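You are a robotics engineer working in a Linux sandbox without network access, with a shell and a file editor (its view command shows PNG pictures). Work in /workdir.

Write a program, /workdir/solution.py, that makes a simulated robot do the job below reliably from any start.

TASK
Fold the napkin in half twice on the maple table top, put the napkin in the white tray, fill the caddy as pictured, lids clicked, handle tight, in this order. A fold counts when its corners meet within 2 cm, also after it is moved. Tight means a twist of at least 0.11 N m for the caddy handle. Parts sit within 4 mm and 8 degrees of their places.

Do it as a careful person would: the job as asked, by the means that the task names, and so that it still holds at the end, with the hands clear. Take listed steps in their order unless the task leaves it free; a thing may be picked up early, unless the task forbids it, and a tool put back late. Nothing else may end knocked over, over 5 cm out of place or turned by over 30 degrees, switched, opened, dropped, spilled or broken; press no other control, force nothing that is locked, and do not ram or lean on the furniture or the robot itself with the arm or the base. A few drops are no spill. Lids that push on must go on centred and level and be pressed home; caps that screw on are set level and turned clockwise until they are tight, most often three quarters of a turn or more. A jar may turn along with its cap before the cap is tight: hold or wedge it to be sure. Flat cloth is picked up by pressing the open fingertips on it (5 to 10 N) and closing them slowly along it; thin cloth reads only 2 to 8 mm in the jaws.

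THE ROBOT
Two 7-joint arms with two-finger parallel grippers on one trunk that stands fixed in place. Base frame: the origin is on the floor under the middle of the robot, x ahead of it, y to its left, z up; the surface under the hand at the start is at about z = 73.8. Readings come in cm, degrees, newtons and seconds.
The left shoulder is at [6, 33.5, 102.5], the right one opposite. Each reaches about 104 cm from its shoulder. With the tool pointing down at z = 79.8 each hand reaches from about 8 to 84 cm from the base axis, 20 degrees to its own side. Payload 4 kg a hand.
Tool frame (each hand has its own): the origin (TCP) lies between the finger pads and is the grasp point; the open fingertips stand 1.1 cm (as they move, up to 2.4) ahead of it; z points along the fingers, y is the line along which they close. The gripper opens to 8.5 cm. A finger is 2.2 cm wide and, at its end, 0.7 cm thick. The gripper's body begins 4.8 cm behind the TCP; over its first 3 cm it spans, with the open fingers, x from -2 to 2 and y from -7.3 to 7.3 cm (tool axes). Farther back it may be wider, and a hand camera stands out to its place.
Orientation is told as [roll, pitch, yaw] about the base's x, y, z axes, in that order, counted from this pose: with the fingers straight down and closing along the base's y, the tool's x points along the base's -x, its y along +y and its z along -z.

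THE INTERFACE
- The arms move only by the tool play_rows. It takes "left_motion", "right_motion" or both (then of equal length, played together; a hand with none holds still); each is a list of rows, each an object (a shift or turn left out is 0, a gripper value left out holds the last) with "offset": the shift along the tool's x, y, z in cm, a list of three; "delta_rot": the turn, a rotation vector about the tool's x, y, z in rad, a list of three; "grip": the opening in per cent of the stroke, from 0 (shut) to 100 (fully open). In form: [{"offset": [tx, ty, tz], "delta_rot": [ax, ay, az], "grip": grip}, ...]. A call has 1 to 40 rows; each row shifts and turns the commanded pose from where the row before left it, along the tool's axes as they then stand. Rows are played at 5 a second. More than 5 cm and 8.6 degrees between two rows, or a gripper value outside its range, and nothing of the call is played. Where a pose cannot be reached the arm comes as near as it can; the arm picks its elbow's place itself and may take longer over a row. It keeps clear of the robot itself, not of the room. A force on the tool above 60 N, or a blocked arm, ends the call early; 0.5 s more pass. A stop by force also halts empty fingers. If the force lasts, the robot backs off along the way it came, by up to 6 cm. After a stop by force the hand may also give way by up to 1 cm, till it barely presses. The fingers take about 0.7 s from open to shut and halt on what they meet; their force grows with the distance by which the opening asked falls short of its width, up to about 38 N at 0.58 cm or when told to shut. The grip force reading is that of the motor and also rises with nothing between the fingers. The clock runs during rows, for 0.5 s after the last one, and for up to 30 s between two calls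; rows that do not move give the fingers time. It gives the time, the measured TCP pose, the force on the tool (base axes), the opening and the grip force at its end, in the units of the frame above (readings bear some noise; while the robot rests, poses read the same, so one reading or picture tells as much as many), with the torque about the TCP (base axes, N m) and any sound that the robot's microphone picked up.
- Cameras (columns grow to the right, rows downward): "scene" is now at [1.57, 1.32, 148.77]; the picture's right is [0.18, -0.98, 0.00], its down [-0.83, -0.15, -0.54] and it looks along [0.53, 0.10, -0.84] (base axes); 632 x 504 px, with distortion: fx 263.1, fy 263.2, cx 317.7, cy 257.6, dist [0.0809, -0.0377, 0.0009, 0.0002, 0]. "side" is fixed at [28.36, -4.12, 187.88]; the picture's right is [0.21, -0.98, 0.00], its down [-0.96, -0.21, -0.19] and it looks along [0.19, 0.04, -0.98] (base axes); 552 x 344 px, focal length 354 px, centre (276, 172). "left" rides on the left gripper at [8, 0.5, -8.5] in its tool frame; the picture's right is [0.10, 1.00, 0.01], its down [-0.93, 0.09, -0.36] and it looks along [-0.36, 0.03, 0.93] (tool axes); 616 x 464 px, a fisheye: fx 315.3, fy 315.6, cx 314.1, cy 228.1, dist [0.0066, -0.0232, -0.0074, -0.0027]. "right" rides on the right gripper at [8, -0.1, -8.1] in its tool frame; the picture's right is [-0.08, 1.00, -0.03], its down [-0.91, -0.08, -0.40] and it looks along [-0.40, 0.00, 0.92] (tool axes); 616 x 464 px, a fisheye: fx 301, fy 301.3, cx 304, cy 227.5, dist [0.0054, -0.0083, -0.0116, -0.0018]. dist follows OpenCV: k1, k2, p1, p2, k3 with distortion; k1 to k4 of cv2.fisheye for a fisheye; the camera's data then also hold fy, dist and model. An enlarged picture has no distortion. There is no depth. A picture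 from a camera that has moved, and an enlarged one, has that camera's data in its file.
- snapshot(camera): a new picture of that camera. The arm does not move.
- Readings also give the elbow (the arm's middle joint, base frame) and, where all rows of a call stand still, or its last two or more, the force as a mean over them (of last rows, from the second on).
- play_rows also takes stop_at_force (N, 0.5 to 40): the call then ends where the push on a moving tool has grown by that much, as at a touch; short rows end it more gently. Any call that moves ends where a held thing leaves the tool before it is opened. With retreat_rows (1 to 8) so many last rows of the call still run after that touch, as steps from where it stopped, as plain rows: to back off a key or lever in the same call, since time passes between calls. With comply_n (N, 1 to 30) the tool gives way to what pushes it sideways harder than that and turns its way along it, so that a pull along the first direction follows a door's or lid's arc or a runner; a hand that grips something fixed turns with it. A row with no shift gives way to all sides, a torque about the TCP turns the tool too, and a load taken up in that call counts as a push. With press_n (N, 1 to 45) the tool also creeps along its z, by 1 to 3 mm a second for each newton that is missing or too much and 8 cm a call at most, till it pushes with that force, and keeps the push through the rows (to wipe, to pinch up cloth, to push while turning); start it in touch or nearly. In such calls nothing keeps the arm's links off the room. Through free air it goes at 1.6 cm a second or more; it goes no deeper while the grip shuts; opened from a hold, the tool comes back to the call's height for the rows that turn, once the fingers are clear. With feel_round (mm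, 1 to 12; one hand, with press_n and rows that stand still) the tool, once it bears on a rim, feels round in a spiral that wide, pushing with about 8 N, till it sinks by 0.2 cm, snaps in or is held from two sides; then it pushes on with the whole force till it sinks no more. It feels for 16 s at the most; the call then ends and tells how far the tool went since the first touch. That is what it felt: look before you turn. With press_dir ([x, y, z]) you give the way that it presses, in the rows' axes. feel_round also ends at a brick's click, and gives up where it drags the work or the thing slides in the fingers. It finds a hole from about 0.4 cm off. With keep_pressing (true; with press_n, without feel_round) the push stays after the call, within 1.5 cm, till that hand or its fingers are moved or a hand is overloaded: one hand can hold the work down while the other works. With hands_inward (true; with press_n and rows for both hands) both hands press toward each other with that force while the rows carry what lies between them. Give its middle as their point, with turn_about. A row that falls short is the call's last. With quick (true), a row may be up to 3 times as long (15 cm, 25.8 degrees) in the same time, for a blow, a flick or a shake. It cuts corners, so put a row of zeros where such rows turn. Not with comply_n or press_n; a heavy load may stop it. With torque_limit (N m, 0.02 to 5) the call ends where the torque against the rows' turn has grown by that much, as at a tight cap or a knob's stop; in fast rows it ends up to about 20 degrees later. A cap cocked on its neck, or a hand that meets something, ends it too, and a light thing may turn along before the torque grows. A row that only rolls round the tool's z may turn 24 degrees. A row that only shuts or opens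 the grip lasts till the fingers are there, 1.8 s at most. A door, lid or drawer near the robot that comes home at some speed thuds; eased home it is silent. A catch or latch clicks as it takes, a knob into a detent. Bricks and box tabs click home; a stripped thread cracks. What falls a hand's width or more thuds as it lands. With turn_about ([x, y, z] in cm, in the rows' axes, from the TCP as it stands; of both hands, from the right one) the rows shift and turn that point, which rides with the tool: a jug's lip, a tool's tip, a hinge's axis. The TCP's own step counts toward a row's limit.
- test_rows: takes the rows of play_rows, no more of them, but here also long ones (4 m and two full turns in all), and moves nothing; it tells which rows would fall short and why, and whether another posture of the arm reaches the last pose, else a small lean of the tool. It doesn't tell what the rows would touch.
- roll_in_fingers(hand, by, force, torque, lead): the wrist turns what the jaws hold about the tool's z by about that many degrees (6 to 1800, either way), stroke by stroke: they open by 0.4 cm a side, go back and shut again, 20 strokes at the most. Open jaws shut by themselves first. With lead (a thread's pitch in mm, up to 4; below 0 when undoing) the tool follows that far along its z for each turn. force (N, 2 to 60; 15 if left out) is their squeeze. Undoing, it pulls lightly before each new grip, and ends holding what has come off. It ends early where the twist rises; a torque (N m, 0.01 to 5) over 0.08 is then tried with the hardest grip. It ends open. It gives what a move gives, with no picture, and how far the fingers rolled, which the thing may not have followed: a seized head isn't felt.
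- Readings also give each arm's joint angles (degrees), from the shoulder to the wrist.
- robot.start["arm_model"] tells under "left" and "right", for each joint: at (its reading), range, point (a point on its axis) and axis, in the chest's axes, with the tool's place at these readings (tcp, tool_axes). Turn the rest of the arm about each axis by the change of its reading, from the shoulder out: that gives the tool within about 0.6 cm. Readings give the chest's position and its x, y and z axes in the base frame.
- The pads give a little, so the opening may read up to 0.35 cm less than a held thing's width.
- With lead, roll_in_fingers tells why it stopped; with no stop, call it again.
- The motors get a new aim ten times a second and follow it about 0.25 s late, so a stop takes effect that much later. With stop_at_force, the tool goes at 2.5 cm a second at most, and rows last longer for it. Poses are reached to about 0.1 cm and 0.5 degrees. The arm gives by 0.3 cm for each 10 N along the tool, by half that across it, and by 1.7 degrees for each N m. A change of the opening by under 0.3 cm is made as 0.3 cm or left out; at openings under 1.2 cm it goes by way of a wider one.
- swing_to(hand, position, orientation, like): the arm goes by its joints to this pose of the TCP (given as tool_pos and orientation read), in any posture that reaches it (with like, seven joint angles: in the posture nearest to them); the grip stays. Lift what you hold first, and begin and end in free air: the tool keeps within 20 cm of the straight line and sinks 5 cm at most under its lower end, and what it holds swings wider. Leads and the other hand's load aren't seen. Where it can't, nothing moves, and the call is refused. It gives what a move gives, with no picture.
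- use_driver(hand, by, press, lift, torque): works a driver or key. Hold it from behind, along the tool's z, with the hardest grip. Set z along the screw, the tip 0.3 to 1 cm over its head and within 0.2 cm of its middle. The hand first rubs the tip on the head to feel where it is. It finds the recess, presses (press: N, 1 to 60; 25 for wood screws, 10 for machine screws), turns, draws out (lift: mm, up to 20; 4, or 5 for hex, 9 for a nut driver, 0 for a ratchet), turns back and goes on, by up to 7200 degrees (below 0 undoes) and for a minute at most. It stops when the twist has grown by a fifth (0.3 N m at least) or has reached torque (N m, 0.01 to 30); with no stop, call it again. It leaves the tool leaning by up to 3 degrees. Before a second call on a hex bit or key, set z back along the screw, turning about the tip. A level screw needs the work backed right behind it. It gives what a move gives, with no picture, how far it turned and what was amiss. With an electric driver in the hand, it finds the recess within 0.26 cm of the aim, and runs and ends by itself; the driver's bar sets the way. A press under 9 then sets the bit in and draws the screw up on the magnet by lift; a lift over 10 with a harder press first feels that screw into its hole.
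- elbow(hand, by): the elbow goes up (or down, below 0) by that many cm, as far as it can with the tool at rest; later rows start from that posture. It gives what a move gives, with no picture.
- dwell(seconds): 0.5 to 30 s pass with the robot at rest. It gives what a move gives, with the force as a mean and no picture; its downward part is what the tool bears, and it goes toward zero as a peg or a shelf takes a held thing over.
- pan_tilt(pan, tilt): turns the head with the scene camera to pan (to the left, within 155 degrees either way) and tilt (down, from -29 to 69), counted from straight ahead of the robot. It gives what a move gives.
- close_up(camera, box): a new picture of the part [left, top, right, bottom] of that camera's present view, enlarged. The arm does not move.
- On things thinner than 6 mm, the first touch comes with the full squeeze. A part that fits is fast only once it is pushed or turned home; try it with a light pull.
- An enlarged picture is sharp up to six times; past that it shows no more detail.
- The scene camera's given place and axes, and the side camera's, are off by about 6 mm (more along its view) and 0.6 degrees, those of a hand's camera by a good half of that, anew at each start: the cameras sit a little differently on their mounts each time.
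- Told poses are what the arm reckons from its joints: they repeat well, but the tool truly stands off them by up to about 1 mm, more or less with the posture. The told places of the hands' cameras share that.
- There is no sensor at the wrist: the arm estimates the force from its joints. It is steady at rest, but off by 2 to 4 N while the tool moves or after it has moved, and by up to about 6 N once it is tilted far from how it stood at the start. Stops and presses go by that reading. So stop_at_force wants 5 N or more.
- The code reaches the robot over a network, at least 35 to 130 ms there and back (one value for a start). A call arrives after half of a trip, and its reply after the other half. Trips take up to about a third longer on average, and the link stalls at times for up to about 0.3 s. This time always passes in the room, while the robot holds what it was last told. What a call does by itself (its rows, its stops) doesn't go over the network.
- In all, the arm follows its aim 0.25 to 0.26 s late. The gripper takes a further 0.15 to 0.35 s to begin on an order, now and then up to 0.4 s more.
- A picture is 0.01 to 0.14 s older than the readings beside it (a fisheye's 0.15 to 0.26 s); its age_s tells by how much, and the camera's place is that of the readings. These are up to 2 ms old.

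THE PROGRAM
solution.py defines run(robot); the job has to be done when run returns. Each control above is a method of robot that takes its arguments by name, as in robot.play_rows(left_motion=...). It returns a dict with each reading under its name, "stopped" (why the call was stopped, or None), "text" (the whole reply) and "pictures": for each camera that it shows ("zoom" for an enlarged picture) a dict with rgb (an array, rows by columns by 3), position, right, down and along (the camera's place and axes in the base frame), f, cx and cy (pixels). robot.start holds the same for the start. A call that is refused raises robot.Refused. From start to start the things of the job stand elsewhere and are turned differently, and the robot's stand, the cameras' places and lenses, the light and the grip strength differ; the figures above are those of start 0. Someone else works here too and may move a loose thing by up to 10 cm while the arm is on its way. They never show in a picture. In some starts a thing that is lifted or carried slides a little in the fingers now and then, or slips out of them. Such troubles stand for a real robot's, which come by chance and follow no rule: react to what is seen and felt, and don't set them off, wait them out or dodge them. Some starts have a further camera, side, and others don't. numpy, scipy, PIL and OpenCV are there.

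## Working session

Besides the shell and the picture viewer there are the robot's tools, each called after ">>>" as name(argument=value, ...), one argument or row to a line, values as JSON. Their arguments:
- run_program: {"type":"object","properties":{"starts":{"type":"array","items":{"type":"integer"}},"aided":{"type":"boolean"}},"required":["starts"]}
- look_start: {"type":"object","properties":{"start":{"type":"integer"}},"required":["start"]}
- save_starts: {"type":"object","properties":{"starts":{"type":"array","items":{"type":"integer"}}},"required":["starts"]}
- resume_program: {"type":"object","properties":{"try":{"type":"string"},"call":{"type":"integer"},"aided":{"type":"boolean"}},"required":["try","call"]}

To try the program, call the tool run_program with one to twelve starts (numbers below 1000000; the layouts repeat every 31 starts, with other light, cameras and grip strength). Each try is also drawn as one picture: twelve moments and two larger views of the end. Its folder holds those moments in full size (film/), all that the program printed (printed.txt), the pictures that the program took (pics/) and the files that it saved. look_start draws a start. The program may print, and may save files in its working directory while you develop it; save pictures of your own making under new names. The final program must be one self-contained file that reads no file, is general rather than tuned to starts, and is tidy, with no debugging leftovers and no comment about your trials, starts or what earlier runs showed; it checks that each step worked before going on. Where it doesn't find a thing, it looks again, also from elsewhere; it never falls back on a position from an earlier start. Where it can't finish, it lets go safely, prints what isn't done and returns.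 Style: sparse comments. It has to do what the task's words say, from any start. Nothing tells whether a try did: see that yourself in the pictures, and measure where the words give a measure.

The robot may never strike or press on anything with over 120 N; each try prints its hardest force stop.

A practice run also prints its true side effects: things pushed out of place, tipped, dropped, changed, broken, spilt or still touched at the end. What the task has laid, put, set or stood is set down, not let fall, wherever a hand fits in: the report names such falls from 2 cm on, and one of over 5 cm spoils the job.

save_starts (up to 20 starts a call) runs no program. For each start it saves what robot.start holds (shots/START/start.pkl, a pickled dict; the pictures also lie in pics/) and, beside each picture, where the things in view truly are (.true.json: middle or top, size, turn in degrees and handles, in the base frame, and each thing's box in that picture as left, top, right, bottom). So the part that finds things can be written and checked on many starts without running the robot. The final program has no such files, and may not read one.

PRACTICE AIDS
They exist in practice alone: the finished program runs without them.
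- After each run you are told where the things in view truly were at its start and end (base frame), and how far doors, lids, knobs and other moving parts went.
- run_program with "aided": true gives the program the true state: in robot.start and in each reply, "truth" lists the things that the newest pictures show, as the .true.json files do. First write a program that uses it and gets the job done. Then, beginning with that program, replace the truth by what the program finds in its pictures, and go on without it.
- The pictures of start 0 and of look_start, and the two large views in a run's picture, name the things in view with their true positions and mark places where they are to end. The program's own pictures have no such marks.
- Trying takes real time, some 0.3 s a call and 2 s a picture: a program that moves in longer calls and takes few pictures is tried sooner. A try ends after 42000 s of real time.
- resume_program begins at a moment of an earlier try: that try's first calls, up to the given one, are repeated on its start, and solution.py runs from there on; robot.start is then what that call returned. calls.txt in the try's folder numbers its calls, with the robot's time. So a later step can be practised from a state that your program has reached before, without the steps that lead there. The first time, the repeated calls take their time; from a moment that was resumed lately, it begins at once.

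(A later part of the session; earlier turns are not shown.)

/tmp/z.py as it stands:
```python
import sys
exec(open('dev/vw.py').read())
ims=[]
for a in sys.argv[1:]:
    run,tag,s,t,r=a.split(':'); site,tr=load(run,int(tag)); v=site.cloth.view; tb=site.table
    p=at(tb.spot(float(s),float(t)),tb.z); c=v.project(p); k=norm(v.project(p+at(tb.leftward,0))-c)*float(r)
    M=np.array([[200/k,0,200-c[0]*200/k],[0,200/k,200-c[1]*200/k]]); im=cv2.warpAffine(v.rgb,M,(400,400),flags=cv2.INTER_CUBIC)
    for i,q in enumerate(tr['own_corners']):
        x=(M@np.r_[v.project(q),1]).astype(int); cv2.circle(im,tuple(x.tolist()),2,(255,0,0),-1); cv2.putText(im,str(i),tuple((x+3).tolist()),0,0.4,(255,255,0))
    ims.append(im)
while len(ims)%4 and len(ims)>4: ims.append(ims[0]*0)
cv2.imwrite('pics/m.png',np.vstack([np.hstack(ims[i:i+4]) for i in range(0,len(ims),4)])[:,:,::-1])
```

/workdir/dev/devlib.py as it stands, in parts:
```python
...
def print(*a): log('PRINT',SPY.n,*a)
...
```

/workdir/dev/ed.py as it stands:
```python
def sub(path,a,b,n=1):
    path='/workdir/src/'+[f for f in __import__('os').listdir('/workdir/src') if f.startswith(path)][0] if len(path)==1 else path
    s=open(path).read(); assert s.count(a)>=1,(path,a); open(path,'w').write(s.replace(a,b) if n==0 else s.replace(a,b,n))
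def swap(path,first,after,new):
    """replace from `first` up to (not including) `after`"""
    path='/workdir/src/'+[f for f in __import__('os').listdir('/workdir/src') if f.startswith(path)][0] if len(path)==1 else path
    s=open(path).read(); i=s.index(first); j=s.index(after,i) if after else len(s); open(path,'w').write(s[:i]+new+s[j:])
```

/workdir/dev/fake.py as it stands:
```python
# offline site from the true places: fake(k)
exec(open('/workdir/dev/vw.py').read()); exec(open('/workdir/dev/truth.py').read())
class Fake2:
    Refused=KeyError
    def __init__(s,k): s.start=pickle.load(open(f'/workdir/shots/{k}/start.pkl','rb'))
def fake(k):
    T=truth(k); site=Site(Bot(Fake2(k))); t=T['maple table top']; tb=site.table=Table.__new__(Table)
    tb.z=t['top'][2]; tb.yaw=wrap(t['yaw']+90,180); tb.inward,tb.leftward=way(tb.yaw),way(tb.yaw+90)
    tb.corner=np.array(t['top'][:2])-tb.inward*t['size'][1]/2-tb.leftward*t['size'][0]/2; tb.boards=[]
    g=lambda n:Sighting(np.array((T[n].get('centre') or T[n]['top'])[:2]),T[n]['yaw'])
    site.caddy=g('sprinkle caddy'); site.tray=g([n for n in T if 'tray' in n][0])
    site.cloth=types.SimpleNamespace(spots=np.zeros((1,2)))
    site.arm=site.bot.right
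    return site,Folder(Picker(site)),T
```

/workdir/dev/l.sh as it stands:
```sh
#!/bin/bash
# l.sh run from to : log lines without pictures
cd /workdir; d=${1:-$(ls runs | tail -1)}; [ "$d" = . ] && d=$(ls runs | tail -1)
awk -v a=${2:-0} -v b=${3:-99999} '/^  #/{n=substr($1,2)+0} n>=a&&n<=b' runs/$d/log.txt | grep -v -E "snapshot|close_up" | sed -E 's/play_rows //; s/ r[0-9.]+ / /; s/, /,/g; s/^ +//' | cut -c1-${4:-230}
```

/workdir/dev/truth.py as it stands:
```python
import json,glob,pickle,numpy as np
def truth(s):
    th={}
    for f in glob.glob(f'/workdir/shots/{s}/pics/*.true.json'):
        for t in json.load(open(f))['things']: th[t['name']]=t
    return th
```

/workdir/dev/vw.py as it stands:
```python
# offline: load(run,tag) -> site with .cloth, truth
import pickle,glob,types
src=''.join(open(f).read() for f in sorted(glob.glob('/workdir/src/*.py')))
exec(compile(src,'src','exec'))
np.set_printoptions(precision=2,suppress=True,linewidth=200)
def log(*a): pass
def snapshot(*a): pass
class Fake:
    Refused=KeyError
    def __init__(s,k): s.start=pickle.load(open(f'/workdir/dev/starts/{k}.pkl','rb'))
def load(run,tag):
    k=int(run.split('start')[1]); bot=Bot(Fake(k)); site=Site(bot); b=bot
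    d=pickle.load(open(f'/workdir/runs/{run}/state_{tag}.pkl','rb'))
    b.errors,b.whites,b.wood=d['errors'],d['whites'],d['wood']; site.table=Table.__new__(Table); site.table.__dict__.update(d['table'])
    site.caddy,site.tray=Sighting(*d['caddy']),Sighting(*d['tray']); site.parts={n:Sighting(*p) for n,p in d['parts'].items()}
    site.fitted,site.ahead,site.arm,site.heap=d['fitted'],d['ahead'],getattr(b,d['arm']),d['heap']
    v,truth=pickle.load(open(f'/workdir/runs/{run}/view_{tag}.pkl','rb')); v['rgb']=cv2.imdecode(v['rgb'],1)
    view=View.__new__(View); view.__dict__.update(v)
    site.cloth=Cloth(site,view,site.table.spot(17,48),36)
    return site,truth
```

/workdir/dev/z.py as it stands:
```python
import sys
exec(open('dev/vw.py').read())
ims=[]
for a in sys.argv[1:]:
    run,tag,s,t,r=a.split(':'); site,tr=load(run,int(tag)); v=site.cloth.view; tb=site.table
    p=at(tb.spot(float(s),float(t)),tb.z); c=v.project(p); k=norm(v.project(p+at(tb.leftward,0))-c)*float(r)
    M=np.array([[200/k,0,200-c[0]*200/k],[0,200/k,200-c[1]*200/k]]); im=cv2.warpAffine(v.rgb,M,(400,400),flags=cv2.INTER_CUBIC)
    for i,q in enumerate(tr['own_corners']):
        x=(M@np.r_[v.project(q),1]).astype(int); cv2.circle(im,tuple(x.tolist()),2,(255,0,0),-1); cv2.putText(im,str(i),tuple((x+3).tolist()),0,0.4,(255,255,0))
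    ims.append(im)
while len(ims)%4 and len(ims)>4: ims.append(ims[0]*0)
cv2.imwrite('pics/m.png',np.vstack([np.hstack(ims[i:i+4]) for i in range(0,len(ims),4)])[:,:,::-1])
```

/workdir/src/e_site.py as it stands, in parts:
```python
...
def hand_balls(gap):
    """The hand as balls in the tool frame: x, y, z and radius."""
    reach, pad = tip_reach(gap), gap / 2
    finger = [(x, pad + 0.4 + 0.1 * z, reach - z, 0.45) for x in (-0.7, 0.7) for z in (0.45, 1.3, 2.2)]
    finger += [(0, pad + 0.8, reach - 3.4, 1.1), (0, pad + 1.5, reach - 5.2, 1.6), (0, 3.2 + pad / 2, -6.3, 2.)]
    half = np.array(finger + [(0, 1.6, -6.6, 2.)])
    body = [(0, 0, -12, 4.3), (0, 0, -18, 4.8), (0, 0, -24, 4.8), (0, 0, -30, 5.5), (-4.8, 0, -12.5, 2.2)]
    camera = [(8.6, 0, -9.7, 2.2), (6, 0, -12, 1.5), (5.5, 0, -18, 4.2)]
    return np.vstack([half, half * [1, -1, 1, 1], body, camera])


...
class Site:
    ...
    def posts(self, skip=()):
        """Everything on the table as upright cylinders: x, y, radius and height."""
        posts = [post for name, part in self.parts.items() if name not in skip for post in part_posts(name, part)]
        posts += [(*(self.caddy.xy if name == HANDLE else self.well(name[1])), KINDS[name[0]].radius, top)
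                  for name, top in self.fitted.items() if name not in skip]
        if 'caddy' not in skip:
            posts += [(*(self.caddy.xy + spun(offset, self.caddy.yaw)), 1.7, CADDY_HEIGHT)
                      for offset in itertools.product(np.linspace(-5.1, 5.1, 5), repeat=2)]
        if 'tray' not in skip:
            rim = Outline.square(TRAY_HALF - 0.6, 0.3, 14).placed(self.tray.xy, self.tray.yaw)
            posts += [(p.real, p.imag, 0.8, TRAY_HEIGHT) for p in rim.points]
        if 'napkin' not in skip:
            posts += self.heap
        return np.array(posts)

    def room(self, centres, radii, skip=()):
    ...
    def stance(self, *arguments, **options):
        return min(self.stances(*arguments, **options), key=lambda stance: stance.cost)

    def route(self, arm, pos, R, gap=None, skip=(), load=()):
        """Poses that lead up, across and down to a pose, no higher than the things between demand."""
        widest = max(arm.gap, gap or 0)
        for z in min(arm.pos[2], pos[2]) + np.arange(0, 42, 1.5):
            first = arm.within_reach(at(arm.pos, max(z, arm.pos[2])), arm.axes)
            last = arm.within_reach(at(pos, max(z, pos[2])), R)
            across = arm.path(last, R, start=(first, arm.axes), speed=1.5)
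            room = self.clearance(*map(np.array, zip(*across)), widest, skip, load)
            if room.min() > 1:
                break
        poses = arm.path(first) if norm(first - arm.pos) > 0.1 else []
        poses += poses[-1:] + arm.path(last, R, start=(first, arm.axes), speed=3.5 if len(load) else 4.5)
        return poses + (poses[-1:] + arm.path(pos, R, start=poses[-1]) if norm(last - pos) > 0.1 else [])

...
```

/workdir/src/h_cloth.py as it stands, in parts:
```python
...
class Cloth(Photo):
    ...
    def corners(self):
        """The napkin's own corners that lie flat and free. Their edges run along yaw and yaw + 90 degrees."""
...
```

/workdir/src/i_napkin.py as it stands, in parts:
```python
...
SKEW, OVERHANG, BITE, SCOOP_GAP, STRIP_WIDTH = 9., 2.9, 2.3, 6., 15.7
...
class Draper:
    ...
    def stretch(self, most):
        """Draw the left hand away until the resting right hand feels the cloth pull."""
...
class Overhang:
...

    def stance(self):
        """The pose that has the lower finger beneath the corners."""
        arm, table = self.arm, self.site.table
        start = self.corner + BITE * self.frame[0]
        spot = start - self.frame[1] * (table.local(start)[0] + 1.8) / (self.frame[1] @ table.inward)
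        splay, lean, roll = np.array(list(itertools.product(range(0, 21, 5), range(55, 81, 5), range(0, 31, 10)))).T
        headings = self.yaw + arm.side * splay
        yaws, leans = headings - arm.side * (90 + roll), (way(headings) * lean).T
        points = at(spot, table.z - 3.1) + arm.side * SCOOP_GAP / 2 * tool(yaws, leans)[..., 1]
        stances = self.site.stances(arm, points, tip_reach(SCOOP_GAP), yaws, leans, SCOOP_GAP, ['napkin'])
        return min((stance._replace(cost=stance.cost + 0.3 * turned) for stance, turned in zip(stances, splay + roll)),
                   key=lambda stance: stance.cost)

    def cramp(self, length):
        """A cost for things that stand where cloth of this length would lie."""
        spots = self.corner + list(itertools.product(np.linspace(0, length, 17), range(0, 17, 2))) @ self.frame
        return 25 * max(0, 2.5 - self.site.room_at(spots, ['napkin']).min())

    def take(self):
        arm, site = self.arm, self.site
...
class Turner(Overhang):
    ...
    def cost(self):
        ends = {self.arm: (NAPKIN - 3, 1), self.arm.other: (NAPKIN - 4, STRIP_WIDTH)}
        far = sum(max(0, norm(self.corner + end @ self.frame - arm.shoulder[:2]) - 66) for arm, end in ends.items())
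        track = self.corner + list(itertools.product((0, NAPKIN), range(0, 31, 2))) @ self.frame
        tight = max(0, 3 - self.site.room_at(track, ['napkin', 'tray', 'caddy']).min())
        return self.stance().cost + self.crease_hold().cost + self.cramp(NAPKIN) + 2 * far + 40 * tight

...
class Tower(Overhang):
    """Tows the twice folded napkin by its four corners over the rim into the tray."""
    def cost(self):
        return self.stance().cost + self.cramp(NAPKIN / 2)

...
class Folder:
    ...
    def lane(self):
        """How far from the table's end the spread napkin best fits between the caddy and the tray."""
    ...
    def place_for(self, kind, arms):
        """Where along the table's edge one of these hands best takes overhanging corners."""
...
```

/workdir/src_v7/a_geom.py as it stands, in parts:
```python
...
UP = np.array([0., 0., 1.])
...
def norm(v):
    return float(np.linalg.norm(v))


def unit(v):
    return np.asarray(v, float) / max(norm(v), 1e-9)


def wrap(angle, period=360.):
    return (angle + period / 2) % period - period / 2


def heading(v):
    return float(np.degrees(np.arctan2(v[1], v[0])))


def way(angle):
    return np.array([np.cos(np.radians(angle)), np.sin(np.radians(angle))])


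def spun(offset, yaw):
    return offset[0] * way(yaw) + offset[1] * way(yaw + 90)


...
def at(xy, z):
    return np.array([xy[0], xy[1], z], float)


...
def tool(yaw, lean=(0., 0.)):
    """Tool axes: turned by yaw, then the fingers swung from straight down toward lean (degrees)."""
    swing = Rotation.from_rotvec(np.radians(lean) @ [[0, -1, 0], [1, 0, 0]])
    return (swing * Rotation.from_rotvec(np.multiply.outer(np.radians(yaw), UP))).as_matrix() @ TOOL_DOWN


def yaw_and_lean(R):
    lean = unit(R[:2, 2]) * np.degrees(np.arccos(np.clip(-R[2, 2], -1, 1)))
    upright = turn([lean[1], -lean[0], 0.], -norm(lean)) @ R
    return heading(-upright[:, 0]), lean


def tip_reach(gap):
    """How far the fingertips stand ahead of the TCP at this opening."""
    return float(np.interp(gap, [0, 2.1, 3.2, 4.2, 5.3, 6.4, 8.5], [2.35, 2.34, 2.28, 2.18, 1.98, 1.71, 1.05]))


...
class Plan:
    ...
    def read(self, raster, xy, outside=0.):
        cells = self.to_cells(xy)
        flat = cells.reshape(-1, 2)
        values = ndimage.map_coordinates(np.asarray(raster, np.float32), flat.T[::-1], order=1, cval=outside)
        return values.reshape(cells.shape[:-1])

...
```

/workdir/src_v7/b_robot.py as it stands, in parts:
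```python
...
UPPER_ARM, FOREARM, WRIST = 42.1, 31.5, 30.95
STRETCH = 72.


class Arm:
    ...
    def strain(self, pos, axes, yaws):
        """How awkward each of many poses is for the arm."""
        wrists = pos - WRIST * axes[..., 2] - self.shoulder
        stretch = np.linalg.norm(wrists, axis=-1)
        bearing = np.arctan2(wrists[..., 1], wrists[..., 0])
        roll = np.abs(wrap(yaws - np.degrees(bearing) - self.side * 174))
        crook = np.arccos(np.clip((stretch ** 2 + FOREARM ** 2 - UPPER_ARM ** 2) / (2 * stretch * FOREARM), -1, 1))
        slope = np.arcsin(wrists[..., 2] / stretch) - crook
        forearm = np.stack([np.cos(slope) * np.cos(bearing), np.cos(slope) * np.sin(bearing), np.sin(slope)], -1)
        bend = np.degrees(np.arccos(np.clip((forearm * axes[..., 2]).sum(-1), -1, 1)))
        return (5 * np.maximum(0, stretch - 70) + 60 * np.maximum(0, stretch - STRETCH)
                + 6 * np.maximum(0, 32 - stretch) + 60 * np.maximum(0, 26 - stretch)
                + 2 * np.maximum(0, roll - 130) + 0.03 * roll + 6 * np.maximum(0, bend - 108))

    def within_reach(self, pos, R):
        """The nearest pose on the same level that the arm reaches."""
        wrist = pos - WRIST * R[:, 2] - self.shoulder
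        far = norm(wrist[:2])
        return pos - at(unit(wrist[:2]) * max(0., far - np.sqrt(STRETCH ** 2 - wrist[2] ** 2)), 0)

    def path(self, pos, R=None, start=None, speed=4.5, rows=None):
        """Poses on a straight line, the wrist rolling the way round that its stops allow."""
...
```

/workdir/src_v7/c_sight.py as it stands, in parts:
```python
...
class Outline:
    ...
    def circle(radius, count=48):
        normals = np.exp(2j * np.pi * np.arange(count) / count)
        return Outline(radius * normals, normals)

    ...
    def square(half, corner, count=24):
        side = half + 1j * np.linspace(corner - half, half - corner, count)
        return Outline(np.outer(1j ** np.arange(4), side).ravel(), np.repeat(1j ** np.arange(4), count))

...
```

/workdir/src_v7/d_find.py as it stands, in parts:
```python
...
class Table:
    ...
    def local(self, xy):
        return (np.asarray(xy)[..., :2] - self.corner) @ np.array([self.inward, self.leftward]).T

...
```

```bash
cd /workdir && cat dev/ed.py && rm -rf src_v4 src_v5 && cp -r src src_v8 && python3 - <<'E'
exec(open('dev/ed.py').read())
sub('e',"camera = [(8.6, 0, -9.7, 2.2), (6, 0, -12, 1.5), (5.5, 0, -18, 4.2)]","camera = [(8.6, 0, -9.7, 2.2), (6, 0, -12, 1.5), (5.5, 0, -18, 4.2), (5.8, 2.9, -16.3, 2.3), (5.8, -2.9, -16.3, 2.3)]")
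sub('b',"STRETCH = 72.\n","CROUCH, STRETCH = 26., 72.\n")
sub('b',"60 * np.maximum(0, 26 - stretch)","60 * np.maximum(0, CROUCH - stretch)")
sub('b',"""        far = norm(wrist[:2])
        return pos - at(unit(wrist[:2]) * max(0., far - np.sqrt(STRETCH ** 2 - wrist[2] ** 2)), 0)
""","""        limits = np.sqrt(np.maximum(0, np.square([CROUCH, STRETCH]) - wrist[2] ** 2))
        return pos + at(unit(wrist[:2]) * np.clip(norm(wrist[:2]), *limits) - wrist[:2], 0)

    def detour(self, pos, R, start, speed):
        \"\"\"A path that bends round the shoulder where the wrist would come too near to it.\"\"\"
        poses = [start]
        for point, axes in self.path(pos, R, start, speed):
            poses += self.path(self.within_reach(point, axes), axes, poses[-1], 4.9)
        return poses[1:]
""")
sub('e',"across = arm.path(last, R, start=(first, arm.axes), speed=1.5)","across = arm.detour(last, R, (first, arm.axes), 1.5)")
sub('e',"arm.path(last, R, start=(first, arm.axes), speed=3.5 if len(load) else 4.5)","arm.detour(last, R, (first, arm.axes), 3.5 if len(load) else 4.5)")
swap('i',"    def stance(self):\n        \"\"\"The pose that has the lower","    def cramp(self",'''    def stance(self):
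        """The pose that has the lower finger beneath the corners."""
        arm, table = self.arm, self.site.table
        start = self.corner + BITE * self.frame[0]
        spot = start - self.frame[1] * (table.local(start)[0] + 1.8) / (self.frame[1] @ table.inward)
        splay, lean, roll = np.array(list(itertools.product(range(5, 31, 5), range(50, 76, 5), range(-20, 31, 10)))).T
        headings = table.yaw + arm.side * (splay - 90)
        yaws, leans = headings - arm.side * (90 + roll), (way(headings) * lean).T
        points = at(spot, table.z - 3.1) + arm.side * SCOOP_GAP / 2 * tool(yaws, leans)[..., 1]
        stances = self.site.stances(arm, points, tip_reach(SCOOP_GAP), yaws, leans, SCOOP_GAP, ['napkin'], way(headings).T * 58)
        costs = [cost + 30 * max(0, CROUCH - arm.stretch(self.run_up(pos, R) + 4.5 * UP, R)) for cost, pos, R in stances]
        costs += 0.3 * (splay + np.abs(roll))
        return stances[costs.argmin()]._replace(cost=costs.min())

    @staticmethod
    def run_up(pos, R):
        return pos - at(6 * unit(R[:2, 2]), 0)

''')
E
cat > /tmp/a.py <<'E'
exec(open('dev/fake.py').read())
def d(p):
    st=p.stance(); y,l=yaw_and_lean(st.axes); tb=p.site.table; a=p.arm
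    return '%s t%d c%d/%d lean %d splay %d roll %d str %.0f/%.0f'%(a.name[0],tb.local(p.corner)[1],p.cost(),st.cost,round(norm(l)),round(90+a.side*wrap(heading(l)-tb.yaw)),round(a.side*wrap(heading(l)-y)-90),a.stretch(st.pos,st.axes),a.stretch(p.run_up(st.pos,st.axes)+4.5*UP,st.axes))
for k in range(31):
    site,F,T=fake(k); tb=site.table; b=site.bot; lane=F.lane()
    out=[d(F.place_for(Turner,b.arms))]
    for skew in (9,35):
        ps=[Tower(F.draper,b.left,tb.spot(-2.9-(skew>9),lane+side),tb.yaw+skew) for side in range(-4-6*(skew>9),29,2)]
        out.append(d(min(ps,key=lambda p:p.cost())))
    print(k,' | '.join(out).replace('lean ','l').replace('splay ','s').replace('roll ','r').replace('str ',''))
E
time python3 /tmp/a.py
```

```text
def sub(path,a,b,n=1):
    path='/workdir/src/'+[f for f in __import__('os').listdir('/workdir/src') if f.startswith(path)][0] if len(path)==1 else path
    s=open(path).read(); assert s.count(a)>=1,(path,a); open(path,'w').write(s.replace(a,b) if n==0 else s.replace(a,b,n))
def swap(path,first,after,new):
    """replace from `first` up to (not including) `after`"""
    path='/workdir/src/'+[f for f in __import__('os').listdir('/workdir/src') if f.startswith(path)][0] if len(path)==1 else path
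    s=open(path).read(); i=s.index(first); j=s.index(after,i) if after else len(s); open(path,'w').write(s[:i]+new+s[j:])Traceback (most recent call last):
  File "/tmp/a.py", line 7, in <module>
    out=[d(F.place_for(Turner,b.arms))]
           ~~~~~~~~~~~^^^^^^^^^^^^^^^
  File "src", line 2454, in place_for
  File "src", line 2085, in cost
  File "src", line 895, in room_at
  File "src", line 882, in room
IndexError: too many indices for array: array is 1-dimensional, but 2 were indexed

real	0m0.396s
user	0m0.510s
sys	0m0.055s
```

```bash
cd /workdir && python3 - <<'E'
exec(open('dev/ed.py').read())
sub('e',"        return np.array(posts)\n","        return np.reshape(posts, (-1, 4))\n")
E
time python3 /tmp/a.py
```

```text
0 r t29 c14/13 l65 s5 r0 32/31 | l t61 c16/16 l70 s5 r0 32/33 | l t59 c19/19 l70 s5 r0 32/32
1 r t23 c33/6 l60 s15 r0 34/35 | l t39 c8/8 l60 s15 r0 32/26 | l t37 c8/8 l60 s15 r0 33/27
2 r t34 c8/6 l60 s15 r0 32/32 | l t40 c9/9 l55 s15 r0 32/26 | l t36 c8/8 l60 s15 r0 34/27
3 r t24 c13/12 l60 s5 r0 32/34 | l t38 c69/69 l50 s5 r-20 30/25 | l t32 c13/13 l60 s5 r0 32/26
4 r t27 c28/11 l65 s10 r0 32/33 | l t45 c8/8 l60 s15 r0 32/27 | l t43 c8/8 l60 s15 r0 33/27
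5 r t20 c15/14 l65 s5 r0 32/34 | l t70 c105/27 l70 s5 r0 30/32 | l t70 c102/24 l70 s5 r0 31/33
6 r t25 c12/11 l65 s10 r0 32/31 | l t65 c6/6 l60 s15 r0 32/33 | l t33 c8/8 l60 s15 r0 32/27
7 l t66 c18/17 l70 s5 r0 33/34 | l t72 c12/12 l65 s10 r0 33/35 | l t70 c12/12 l65 s10 r0 32/34
8 r t18 c27/16 l70 s5 r0 32/34 | l t56 c54/54 l75 s10 r20 27/27 | l t32 c63/63 l50 s5 r-20 30/25
9 r t25 c9/8 l60 s10 r0 32/33 | l t39 c12/12 l60 s5 r0 33/29 | l t33 c8/8 l60 s15 r0 32/26
10 l t57 c21/8 l55 s15 r0 37/35 | l t53 c7/7 l60 s15 r0 38/35 | l t51 c7/7 l60 s15 r0 38/35
11 r t28 c25/11 l60 s5 r0 32/32 | l t38 c13/13 l60 s5 r-10 32/28 | l t32 c9/9 l55 s15 r0 32/26
12 r t24 c15/14 l65 s5 r0 32/30 | l t52 c18/18 l70 s5 r0 32/33 | l t46 c32/32 l70 s5 r0 29/30
13 l t61 c14/11 l65 s10 r0 32/31 | l t43 c8/8 l60 s15 r0 32/27 | l t41 c8/8 l60 s15 r0 33/27
14 l t62 c19/6 l60 s15 r0 40/39 | l t68 c6/6 l60 s15 r0 42/41 | l t58 c6/6 l60 s15 r0 39/38
15 r t33 c20/6 l60 s15 r0 37/35 | l t65 c6/6 l60 s15 r0 35/35 | l t63 c6/6 l60 s15 r0 35/34
16 r t25 c15/13 l65 s5 r0 32/33 | l t67 c12/11 l60 s5 r-10 32/33 | l t33 c8/8 l60 s15 r0 33/26
17 r t24 c26/16 l65 s5 r-10 32/33 | l t36 c12/12 l60 s5 r0 32/27 | l t30 c8/8 l60 s15 r0 33/26
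18 r t30 c14/6 l60 s15 r0 36/35 | l t66 c6/6 l60 s15 r0 34/34 | l t62 c6/6 l60 s15 r0 33/32
19 r t28 c28/7 l60 s15 r0 34/31 | l t56 c6/6 l60 s15 r0 39/38 | l t52 c6/6 l60 s15 r0 39/37
20 r t28 c28/8 l60 s10 r0 33/33 | l t54 c6/6 l60 s15 r0 33/31 | l t48 c7/7 l60 s15 r0 33/30
21 r t31 c21/16 l70 s5 r0 32/31 | l t71 c15/14 l65 s5 r0 33/35 | l t61 c30/30 l70 s5 r0 30/31
22 r t15 c28/6 l60 s15 r0 68/69 | l t57 c29/29 l65 s5 r-10 30/32 | l t57 c26/26 l65 s5 r0 30/32
23 r t17 c29/21 l70 s5 r0 31/34 | l t69 c27/22 l70 s5 r0 31/33 | l t61 c47/45 l70 s5 r0 27/28
24 r t28 c17/16 l70 s5 r0 32/30 | l t60 c6/6 l60 s15 r0 33/34 | l t54 c8/8 l60 s10 r0 33/33
25 r t29 c14/6 l60 s15 r0 32/32 | l t43 c7/7 l60 s15 r0 32/27 | l t41 c8/8 l60 s15 r0 33/27
26 l t52 c13/9 l60 s10 r0 33/31 | l t44 c7/7 l60 s15 r0 32/28 | l t42 c7/7 l60 s15 r0 33/28
27 r t20 c28/26 l70 s5 r0 30/30 | l t58 c14/14 l65 s5 r0 32/34 | l t54 c23/23 l65 s5 r0 30/32
28 r t34 c15/7 l60 s15 r0 34/32 | l t66 c6/6 l60 s15 r0 35/35 | l t66 c6/6 l60 s15 r0 35/35
29 l t64 c20/18 l70 s5 r0 32/34 | l t64 c18/18 l70 s5 r0 32/34 | l t64 c17/17 l70 s5 r0 32/35
30 r t15 c18/6 l60 s15 r0 62/63 | l t57 c41/41 l65 s5 r0 27/29 | l t53 c42/42 l70 s5 r0 28/29
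real	0m16.563s
user	0m16.581s
sys	0m0.172s
```

```bash
cd /workdir && grep -E "^  over|^NAP 1[34]" runs/103_start3/log.txt; dev/l.sh 103_start3 183 204 200; python3 dev/z.py 103_start3:12:8:45:19 103_start3:13:8:45:19 103_start3:14:9:53:12 103_start3:15:7:41:12
```

```text
NAP 13 call 184 0.46 4.0,60.8,0.1 3.3,60.3,0.4 -1.1,29.8,1.8 -0.6,30.1,1.9 near [0.9 0.9 0.6 0.6] spread 31.4
  over 4.0,60.9,0.1 3.2,60.5,0.4 3.1,57.2,3.6 13.9,44.3,2.9 g 0.33 0.16 call 186
NAP 14 call 194 0.26
#183 {'press_n': 10} t367.2 L [43.92,-15.66,75.73] [0.5,0.6,175.5] F[-1.5,-1.9,9.6] g0.96 j[38,62,-32,67,34,59,-68] 
pull 0.8
NAP 13 call 184 0.46 4.0,60.8,0.1 3.3,60.3,0.4 -1.1,29.8,1.8 -0.6,30.1,1.9 near [0.9 0.9 0.6 0.6] spread 31.4
arc 15 [[-26.0,-2.0],[-10.0,26.0]]
#185  t380.1 L [45.84,9.45,76.15] [25.6,-2.8,175.3] F[-0.6,-1.0,1.0] g0.33 j[-17,57,-48,108,30,28,-37] R [31.22,9.83,76.49] [11.0,25.5,177.9] F[-1.0,-1.0,0.7] g0.16 j[93,53,28,95,8,42,-85] 
over 4.0,60.9,0.1 3.2,60.5,0.4 3.1,57.2,3.6 13.9,44.3,2.9 g 0.33 0.16 call 186
#187  t381.3 L [45.79,9.51,76.08] [25.5,-2.8,175.3] F[-0.9,-1.3,-0.3] g1.6 j[-17,57,-48,108,30,27,-37] R [31.21,9.82,76.52] [11.3,25.5,178.1] F[-0.8,-0.8,0.7] g1.48 j[93,53,28,94,8,42,-85] 
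#188  t383.0 L [46.14,11.25,79.66] [25.4,-2.7,175.4] F[-0.9,-1.5,-1.6] g4.49 j[-21,54,-52,108,27,33,-34] R [29.48,10.65,80.13] [11.2,25.5,178.1] F[-1.1,1.6,-1.6] g4.52 j[93,48,25,93,12,48,-88] 
#189  t384.0 L [46.16,11.24,85.73] [25.4,-2.6,175.4] F[-0.6,-1.6,-2.5] g4.49 j[-24,49,-59,105,24,41,-35] R [29.51,10.59,86.1] [11.1,25.4,178.0] F[0.6,2.8,-1.1] g4.52 j[93,42,26,91,12,55,-85] 
#190  t387.9 L [33.84,54.4,106.95] [-0.2,-0.1,-142.5] F[0.0,1.3,0.3] g4.49 j[-91,15,-67,94,14,80,-16] R [33.19,-54.97,107.07] [-0.2,-0.1,141.2] F[-0.1,0.0,-0.6] g4.52 j[76,-32,81,97,31,89,-37] 
#191  t388.6 R [33.2,-54.88,107.06] [0.1,0.1,141.2] F[-0.3,-0.5,0.0] g4.52 j[76,-32,80,98,32,88,-37] 
#192 swing_to  t395.1 R [33.2,-55.01,107.09] [0.1,-0.2,141.1] F[1.2,-0.2,0.0] g4.52 j[-55,7,-18,95,2,79,-2] 
NAP 14 call 194 0.26
packet [[3.0,61.0],[0.9,44.4]] [ 16.8   16.8  278.19]
places 43.523025555702745 [104. 110. 133. 134. 173. 174. 191. 184. 176. 168. 160. 158. 147.]
slide left 2
#196  t400.1 L [39.55,4.87,80.92] [-0.1,0.2,88.9] F[0.0,-0.3,-0.4] g6.01 j[4,53,-60,105,55,57,3] 
#197  t402.0 L [39.52,4.94,75.86] [0.1,0.1,89.2] F[-0.7,0.5,-0.4] g6.01 j[6,58,-56,107,62,52,-2] 
#198 {'press_n': 5} t407.5 L [37.56,-6.03,75.28] [-0.5,-0.1,105.4] F[0.3,1.6,4.1] g6.04 j[23,60,-50,94,56,55,-20] 
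#199  t408.9 L [37.49,-6.1,81.0] [0.0,-0.2,105.4] F[-1.0,0.9,-2.1] g6.01 j[21,55,-54,92,50,60,-16] 
#200  t413.2 L [33.95,54.29,106.99] [0.0,0.1,-142.5] F[-0.9,1.3,-0.5] g6.01 j[-84,12,-56,94,10,79,-11] 
NAP 15 call 202 0.26
packet [[-2.2,48.7],[-0.1,31.8]] [ 16.99  16.8  277.78]
places 43.523025555702745 [104. 110. 133. 134. 173. 175. 192. 184. 176. 167. 161. 158. 147.]
slide left 1
#204  t418.6 L [37.58,-5.73,80.9] [0.0,-0.1,103.5] F[-0.5,1.3,-1.3] g6.01 j[20,55,-55,92,51,61,-14] 
```

View /workdir/pics/m.png

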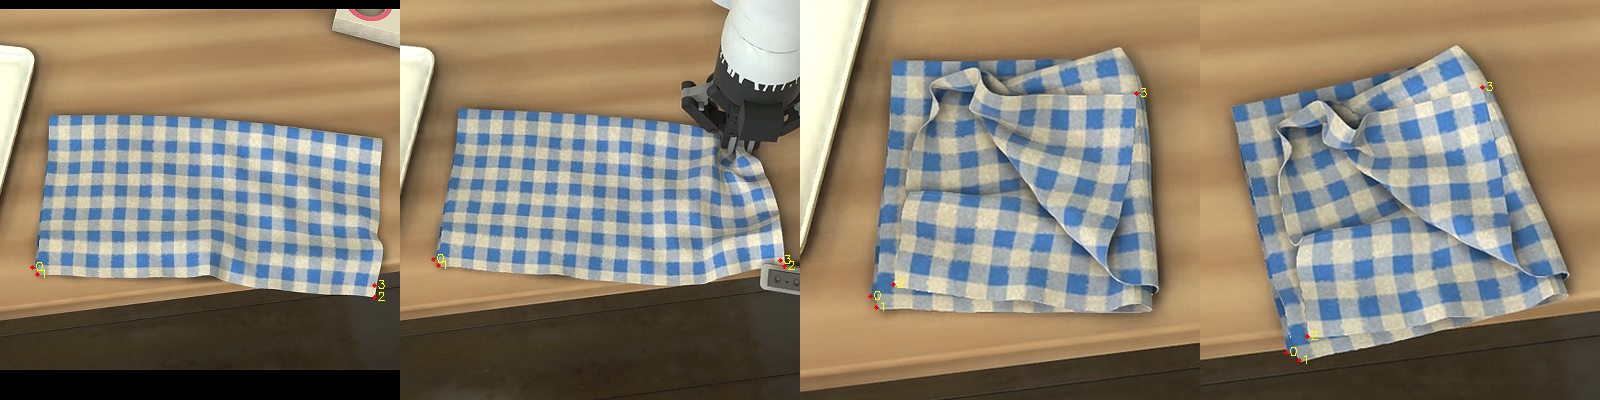

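```bash
cd /workdir && for d in runs/0[89]* runs/10*; do grep -E "^NAP|^pull|^  over|^packet" $d/log.txt | grep -B2 -A3 "^pull" | grep -v "^--" | sed -E 's/ call [0-9]+//; s/near.*spread/sp/; s/[][]//g; s/, /,/g; s/  +/ /g' | sed "1s|^|$d\n|"; done 2>/dev/null | cut -c1-110 | head -70; dev/l.sh 103_start3 173 183 170
```

```text
runs/080_start14
NAP 8 0.51 -2.0,62.2,-0.7 -2.3,60.9,-0.7 2.6,29.4,0.2 2.7,31.2,-0.0 sp 33.1
packet -2.9,61.9,2.4,29.3 33.11 17.08 559.33
pull 1.2
NAP 9 0.47 -1.0,62.3,2.6 -1.4,61.5,2.1 2.7,30.5,0.3 2.6,32.1,-0.0 sp 32.1
 over 2.8,32.8,4.2 2.5,33.0,3.0 2.7,30.5,0.3 2.6,32.1,-0.0 g 0.2 0.32
NAP 10 0.26 1.7,30.8,0.3 1.9,30.9,0.2 2.3,30.6,0.2 2.4,32.1,-0.0 sp 1.5
runs/101_start29
NAP 16 0.51 -2.2,56.5,-0.9 2.3,26.0,0.1 2.9,25.7,0.1 -1.6,56.7,-0.3 sp 31.4
packet -3.0,56.6,2.3,25.1 31.89 16.56 532.12
pull 0.4
NAP 17 0.48 -1.4,56.9,1.6 2.7,26.1,0.1 3.4,25.9,0.1 -0.7,57.0,1.6 sp 31.5
 over 2.5,27.9,3.7 2.6,26.1,0.1 3.3,25.7,0.1 3.2,28.0,3.7 g 0.16 0.36
NAP 18 0.27 3.0,25.9,0.5 2.6,26.1,0.1 3.2,25.7,0.1 3.5,25.4,0.2 sp 1.1
runs/102_start23
NAP 11 0.5 -2.5,62.1,-1.0 2.6,30.4,0.3 2.8,30.3,0.0 -2.3,62.4,-1.0 sp 32.5
packet -2.6,62.6,2.6,29.9 33.1 16.23 527.65
pull 0.6
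NAP 12 0.49 -2.1,62.2,1.5 3.1,31.2,0.3 3.2,31.0,0.0 -1.4,60.8,1.1 sp 31.7
 over 1.5,33.2,2.7 3.0,31.0,0.3 3.2,30.9,0.0 2.4,33.7,1.8 g 0.17 0.17
NAP 13 0.27 1.9,31.4,0.2 2.9,30.9,0.2 3.1,30.9,0.0 2.4,32.6,0.8 sp 2.1
runs/102_start8
NAP 10 0.52 2.9,25.5,-0.0 5.0,26.0,-0.0 -0.6,57.3,-0.0 -2.2,56.9,-0.5 sp 32.0
packet -2.6,57.2,2.7,25.1 32.57 17.3 562.75
pull 0.8
NAP 11 0.49 3.2,26.5,-0.0 5.4,26.8,-0.0 3.6,59.0,-0.0 -1.1,57.1,1.5 sp 32.5
 over 3.0,26.5,-0.0 5.3,26.9,-0.0 11.4,37.4,2.9 3.2,28.3,3.5 g 0.17 0.25
NAP 12 0.27 2.7,26.6,-0.0 5.1,26.9,-0.0 11.3,26.5,0.7 6.5,24.3,0.5 sp 8.6
runs/103_start12
NAP 11 0.5 -2.6,27.8,-1.0 -1.9,27.6,0.1 2.3,58.4,0.0 2.2,58.3,0.0 sp 31.1
packet 2.3,59.2,-3.0,27.7 31.92 16.63 536.11
pull 0.7
NAP 12 0.48 -1.6,27.6,2.3 -0.9,27.4,2.4 3.0,58.2,0.0 2.8,58.1,0.0 sp 31.1
 over 2.6,55.8,3.8 3.2,55.8,4.1 2.9,58.5,0.0 2.7,58.3,0.0 g 0.27 0.15
NAP 13 0.26 2.9,58.1,0.4 3.4,58.5,0.1 2.8,58.5,0.0 2.7,58.3,0.0 sp 0.8
runs/103_start17
NAP 10 0.5 -1.8,52.5,-2.6 1.4,22.3,0.1 1.9,21.8,0.2 -2.7,52.6,-1.5 sp 31.1
packet -3.2,53.2,1.6,21.4 32.21 16.33 527.94
pull 0.4
NAP 11 0.48 -2.3,52.7,1.2 2.0,22.6,0.1 2.5,22.1,0.2 -2.3,53.0,1.3 sp 31.2
 over 1.0,24.2,2.8 2.1,22.4,0.0 2.5,21.8,0.2 1.0,24.2,2.8 g 0.21 0.29
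NAP 12 0.27 1.3,22.1,0.5 2.0,22.4,0.0 2.3,21.8,0.2 1.3,21.6,0.2 sp 1.1
runs/103_start3
NAP 12 0.49 3.2,60.8,0.1 2.5,60.4,0.3 -2.7,30.6,-1.2 -1.7,30.4,-1.1 sp 30.9
packet 2.6,61.1,-3.3,29.9 31.75 16.9 537.59
pull 0.8
NAP 13 0.46 4.0,60.8,0.1 3.3,60.3,0.4 -1.1,29.8,1.8 -0.6,30.1,1.9 sp 31.4
 over 4.0,60.9,0.1 3.2,60.5,0.4 3.1,57.2,3.6 13.9,44.3,2.9 g 0.33 0.16
NAP 14 0.26
#173  t346.0 R [29.29,-35.51,88.35] [-47.7,6.3,171.0] F[1.5,1.2,-0.5] g6.04 j[-44,30,14,133,-44,65,89] 
#174 elbow {'by': 25} t346.8 R [29.3,-35.55,88.35] [-47.6,6.3,171.0] F[1.4,1.1,-0.4] g6.04 j[-44,30,14,133,-44,65,89] 
#175  t349.4 R [26.65,-22.63,72.94] [-78.7,29.0,171.3] F[0.6,3.6,2.7] g6.04 j[-66,90,-9,128,-53,47,142] 
#176 {'stop_at_force': 10} t352.5 R [28.33,-16.84,72.89] [-78.2,29.6,171.1] F[0.9,3.9,-0.8] g6.04 j[-64,97,-18,132,-66,35,153] 
#177  t354.0 R [28.0,-16.93,76.19] [-78.7,29.5,171.3] F[1.9,2.5,-0.4] g6.04 j[-65,93,-19,136,-67,35,152] 
#178  t356.6 R [29.22,-18.2,73.69] [-78.7,29.5,171.4] F[0.8,2.1,1.1] g0.16 j[-63,93,-18,131,-62,39,147] 
#179  t357.3 R [29.94,-18.32,74.5] [-78.6,29.5,171.5] F[1.1,1.8,-0.1] g0.16 j[-62,92,-19,131,-63,39,146] 
#180  t361.6 L [43.85,-17.51,84.17] [0.1,-0.1,175.8] F[-0.7,-0.1,-2.1] g4.68 j[39,59,-36,58,32,72,-66] 
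#181  t362.6 L [43.83,-17.6,81.19] [-0.3,0.0,175.3] F[0.0,0.3,0.3] g4.68 j[39,61,-35,59,32,69,-66] 
#182  t364.1 L [43.77,-17.56,75.83] [0.3,0.1,175.8] F[0.7,-0.8,0.9] g4.68 j[40,64,-33,62,33,62,-68] 
#183 {'press_n': 10} t367.2 L [43.92,-15.66,75.73] [0.5,0.6,175.5] F[-1.5,-1.9,9.6] g0.96 j[38,62,-32,67,34,59,-68] 
```

```bash
cd /workdir && grep -n "def free_spot" -A32 src/f_parts.py; cat > /tmp/b.py <<'E'
exec(open('dev/fake.py').read())
ims=[]
for k in range(31):
    site,F,T=fake(k); tb=site.table; im=np.full((135,160,3),255,np.uint8); px=lambda s,t:(int((50-t)*3),int((42-s)*3))
    for n,t in T.items():
        if 'centre' in t and ('shaker' in n or 'handle' in n):
            s,tt=tb.local(t['centre']); cv2.circle(im,px(s,tt),6,(0,0,255) if 'sprinkle' in n else (255,100,0) if 'lid' in n else (0,140,0),-1)
    c=np.array([px(*tb.local(site.caddy.xy+spun(o,site.caddy.yaw))) for o in ((6.5,6.5),(6.5,-6.5),(-6.5,-6.5),(-6.5,6.5))]); cv2.polylines(im,[c],True,(0,0,0))
    cv2.line(im,px(0,50),px(0,0),(0,0,0)); cv2.line(im,px(42,0),px(0,0),(0,0,0)); l=F.lane()-20; cv2.line(im,px(42,l),px(0,l),(200,200,200))
    cv2.putText(im,str(k),(3,14),0,0.5,(0,0,0)); ims.append(im)
ims.append(ims[0]*0); cv2.imwrite('pics/m.png',np.vstack([np.hstack(ims[i:i+8]) for i in range(0,32,8)]))
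E
python3 /tmp/b.py
```

```text
162:    def free_spot(self, name, wanted):
163-        """The place with the most room among those that wanted rates well, and the ways a part may face there."""
164-        site, lying = self.site, bool(KINDS[name[0]].length)
165-        spots = np.array([site.table.spot(depth, side) for depth in range(4, 42) for side in range(4, 60)])
166-        far = np.linalg.norm(spots - self.arm.shoulder[:2], axis=1)
167-        handy = 3 * site.bareness(spots, 3.) - 0.1 * np.maximum(0, 33 - far) - 0.6 * np.maximum(0, far - 68)
168-        options = []
169-        for yaw in site.table.yaw + np.arange(0, 180 if lying else 1, 30):
170-            ends = [(spots + (x, y), radius) for x, y, radius, _ in part_posts(name, Sighting(np.zeros(2), yaw))]
171-            room = np.min([np.minimum(site.room_at(xy, [name]) - radius, site.table.local(xy).min(1) - 3.5)
172-                           for xy, radius in ends], axis=0)
173-            worth = np.minimum(room, 3.5) + 8 * np.minimum(room, 1) + np.min([wanted(xy) for xy, _ in ends], 0) + handy
174-            options.append((worth.max(), spots[worth.argmax()], yaw + np.arange(0, 360, 180 if lying else 10)))
175-        return max(options, key=lambda option: option[0])[1:]
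176-
177-    def side_grip(self, name, part):
178-        """The slanting grip with which a lying part can be tipped onto its foot."""
179-        point = at(part.xy, self.site.level(max(1.7, KINDS[name[0]].mark)))
180-        return self.site.stances(self.arm, point, 1.4, *tilted([part.yaw + 180], [-50]), GRASPS[name[0]].gap, [name])[0]
181-
182-    def stage(self, name):
183-        """A clear place and direction for a part in which the side grip is easy."""
184-        site, options = self.site, []
185-        for depth, side in itertools.product(range(8, 34, 4), range(10, 60, 4)):
186-            xy = site.table.spot(depth, side)
187-            room, far = site.room_at(xy, [name]), max(0, norm(xy - self.arm.shoulder[:2]) - 58)
188-            for turned in range(-75, 76, 25) if room > 4.5 else ():
189-                part = Sighting(xy, self.arm.bearing(xy) + turned)
190-                cramp = 20 * max(0, 6 - room) - 2 * min(room, 11) - min(depth, 12)
191-                options.append((self.side_grip(name, part).cost + cramp + far, part))
192-        if not options:
193-            raise Trouble(f'there is no room to right the {title(name)}')
194-        return min(options, key=lambda option: option[0])[1]
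```

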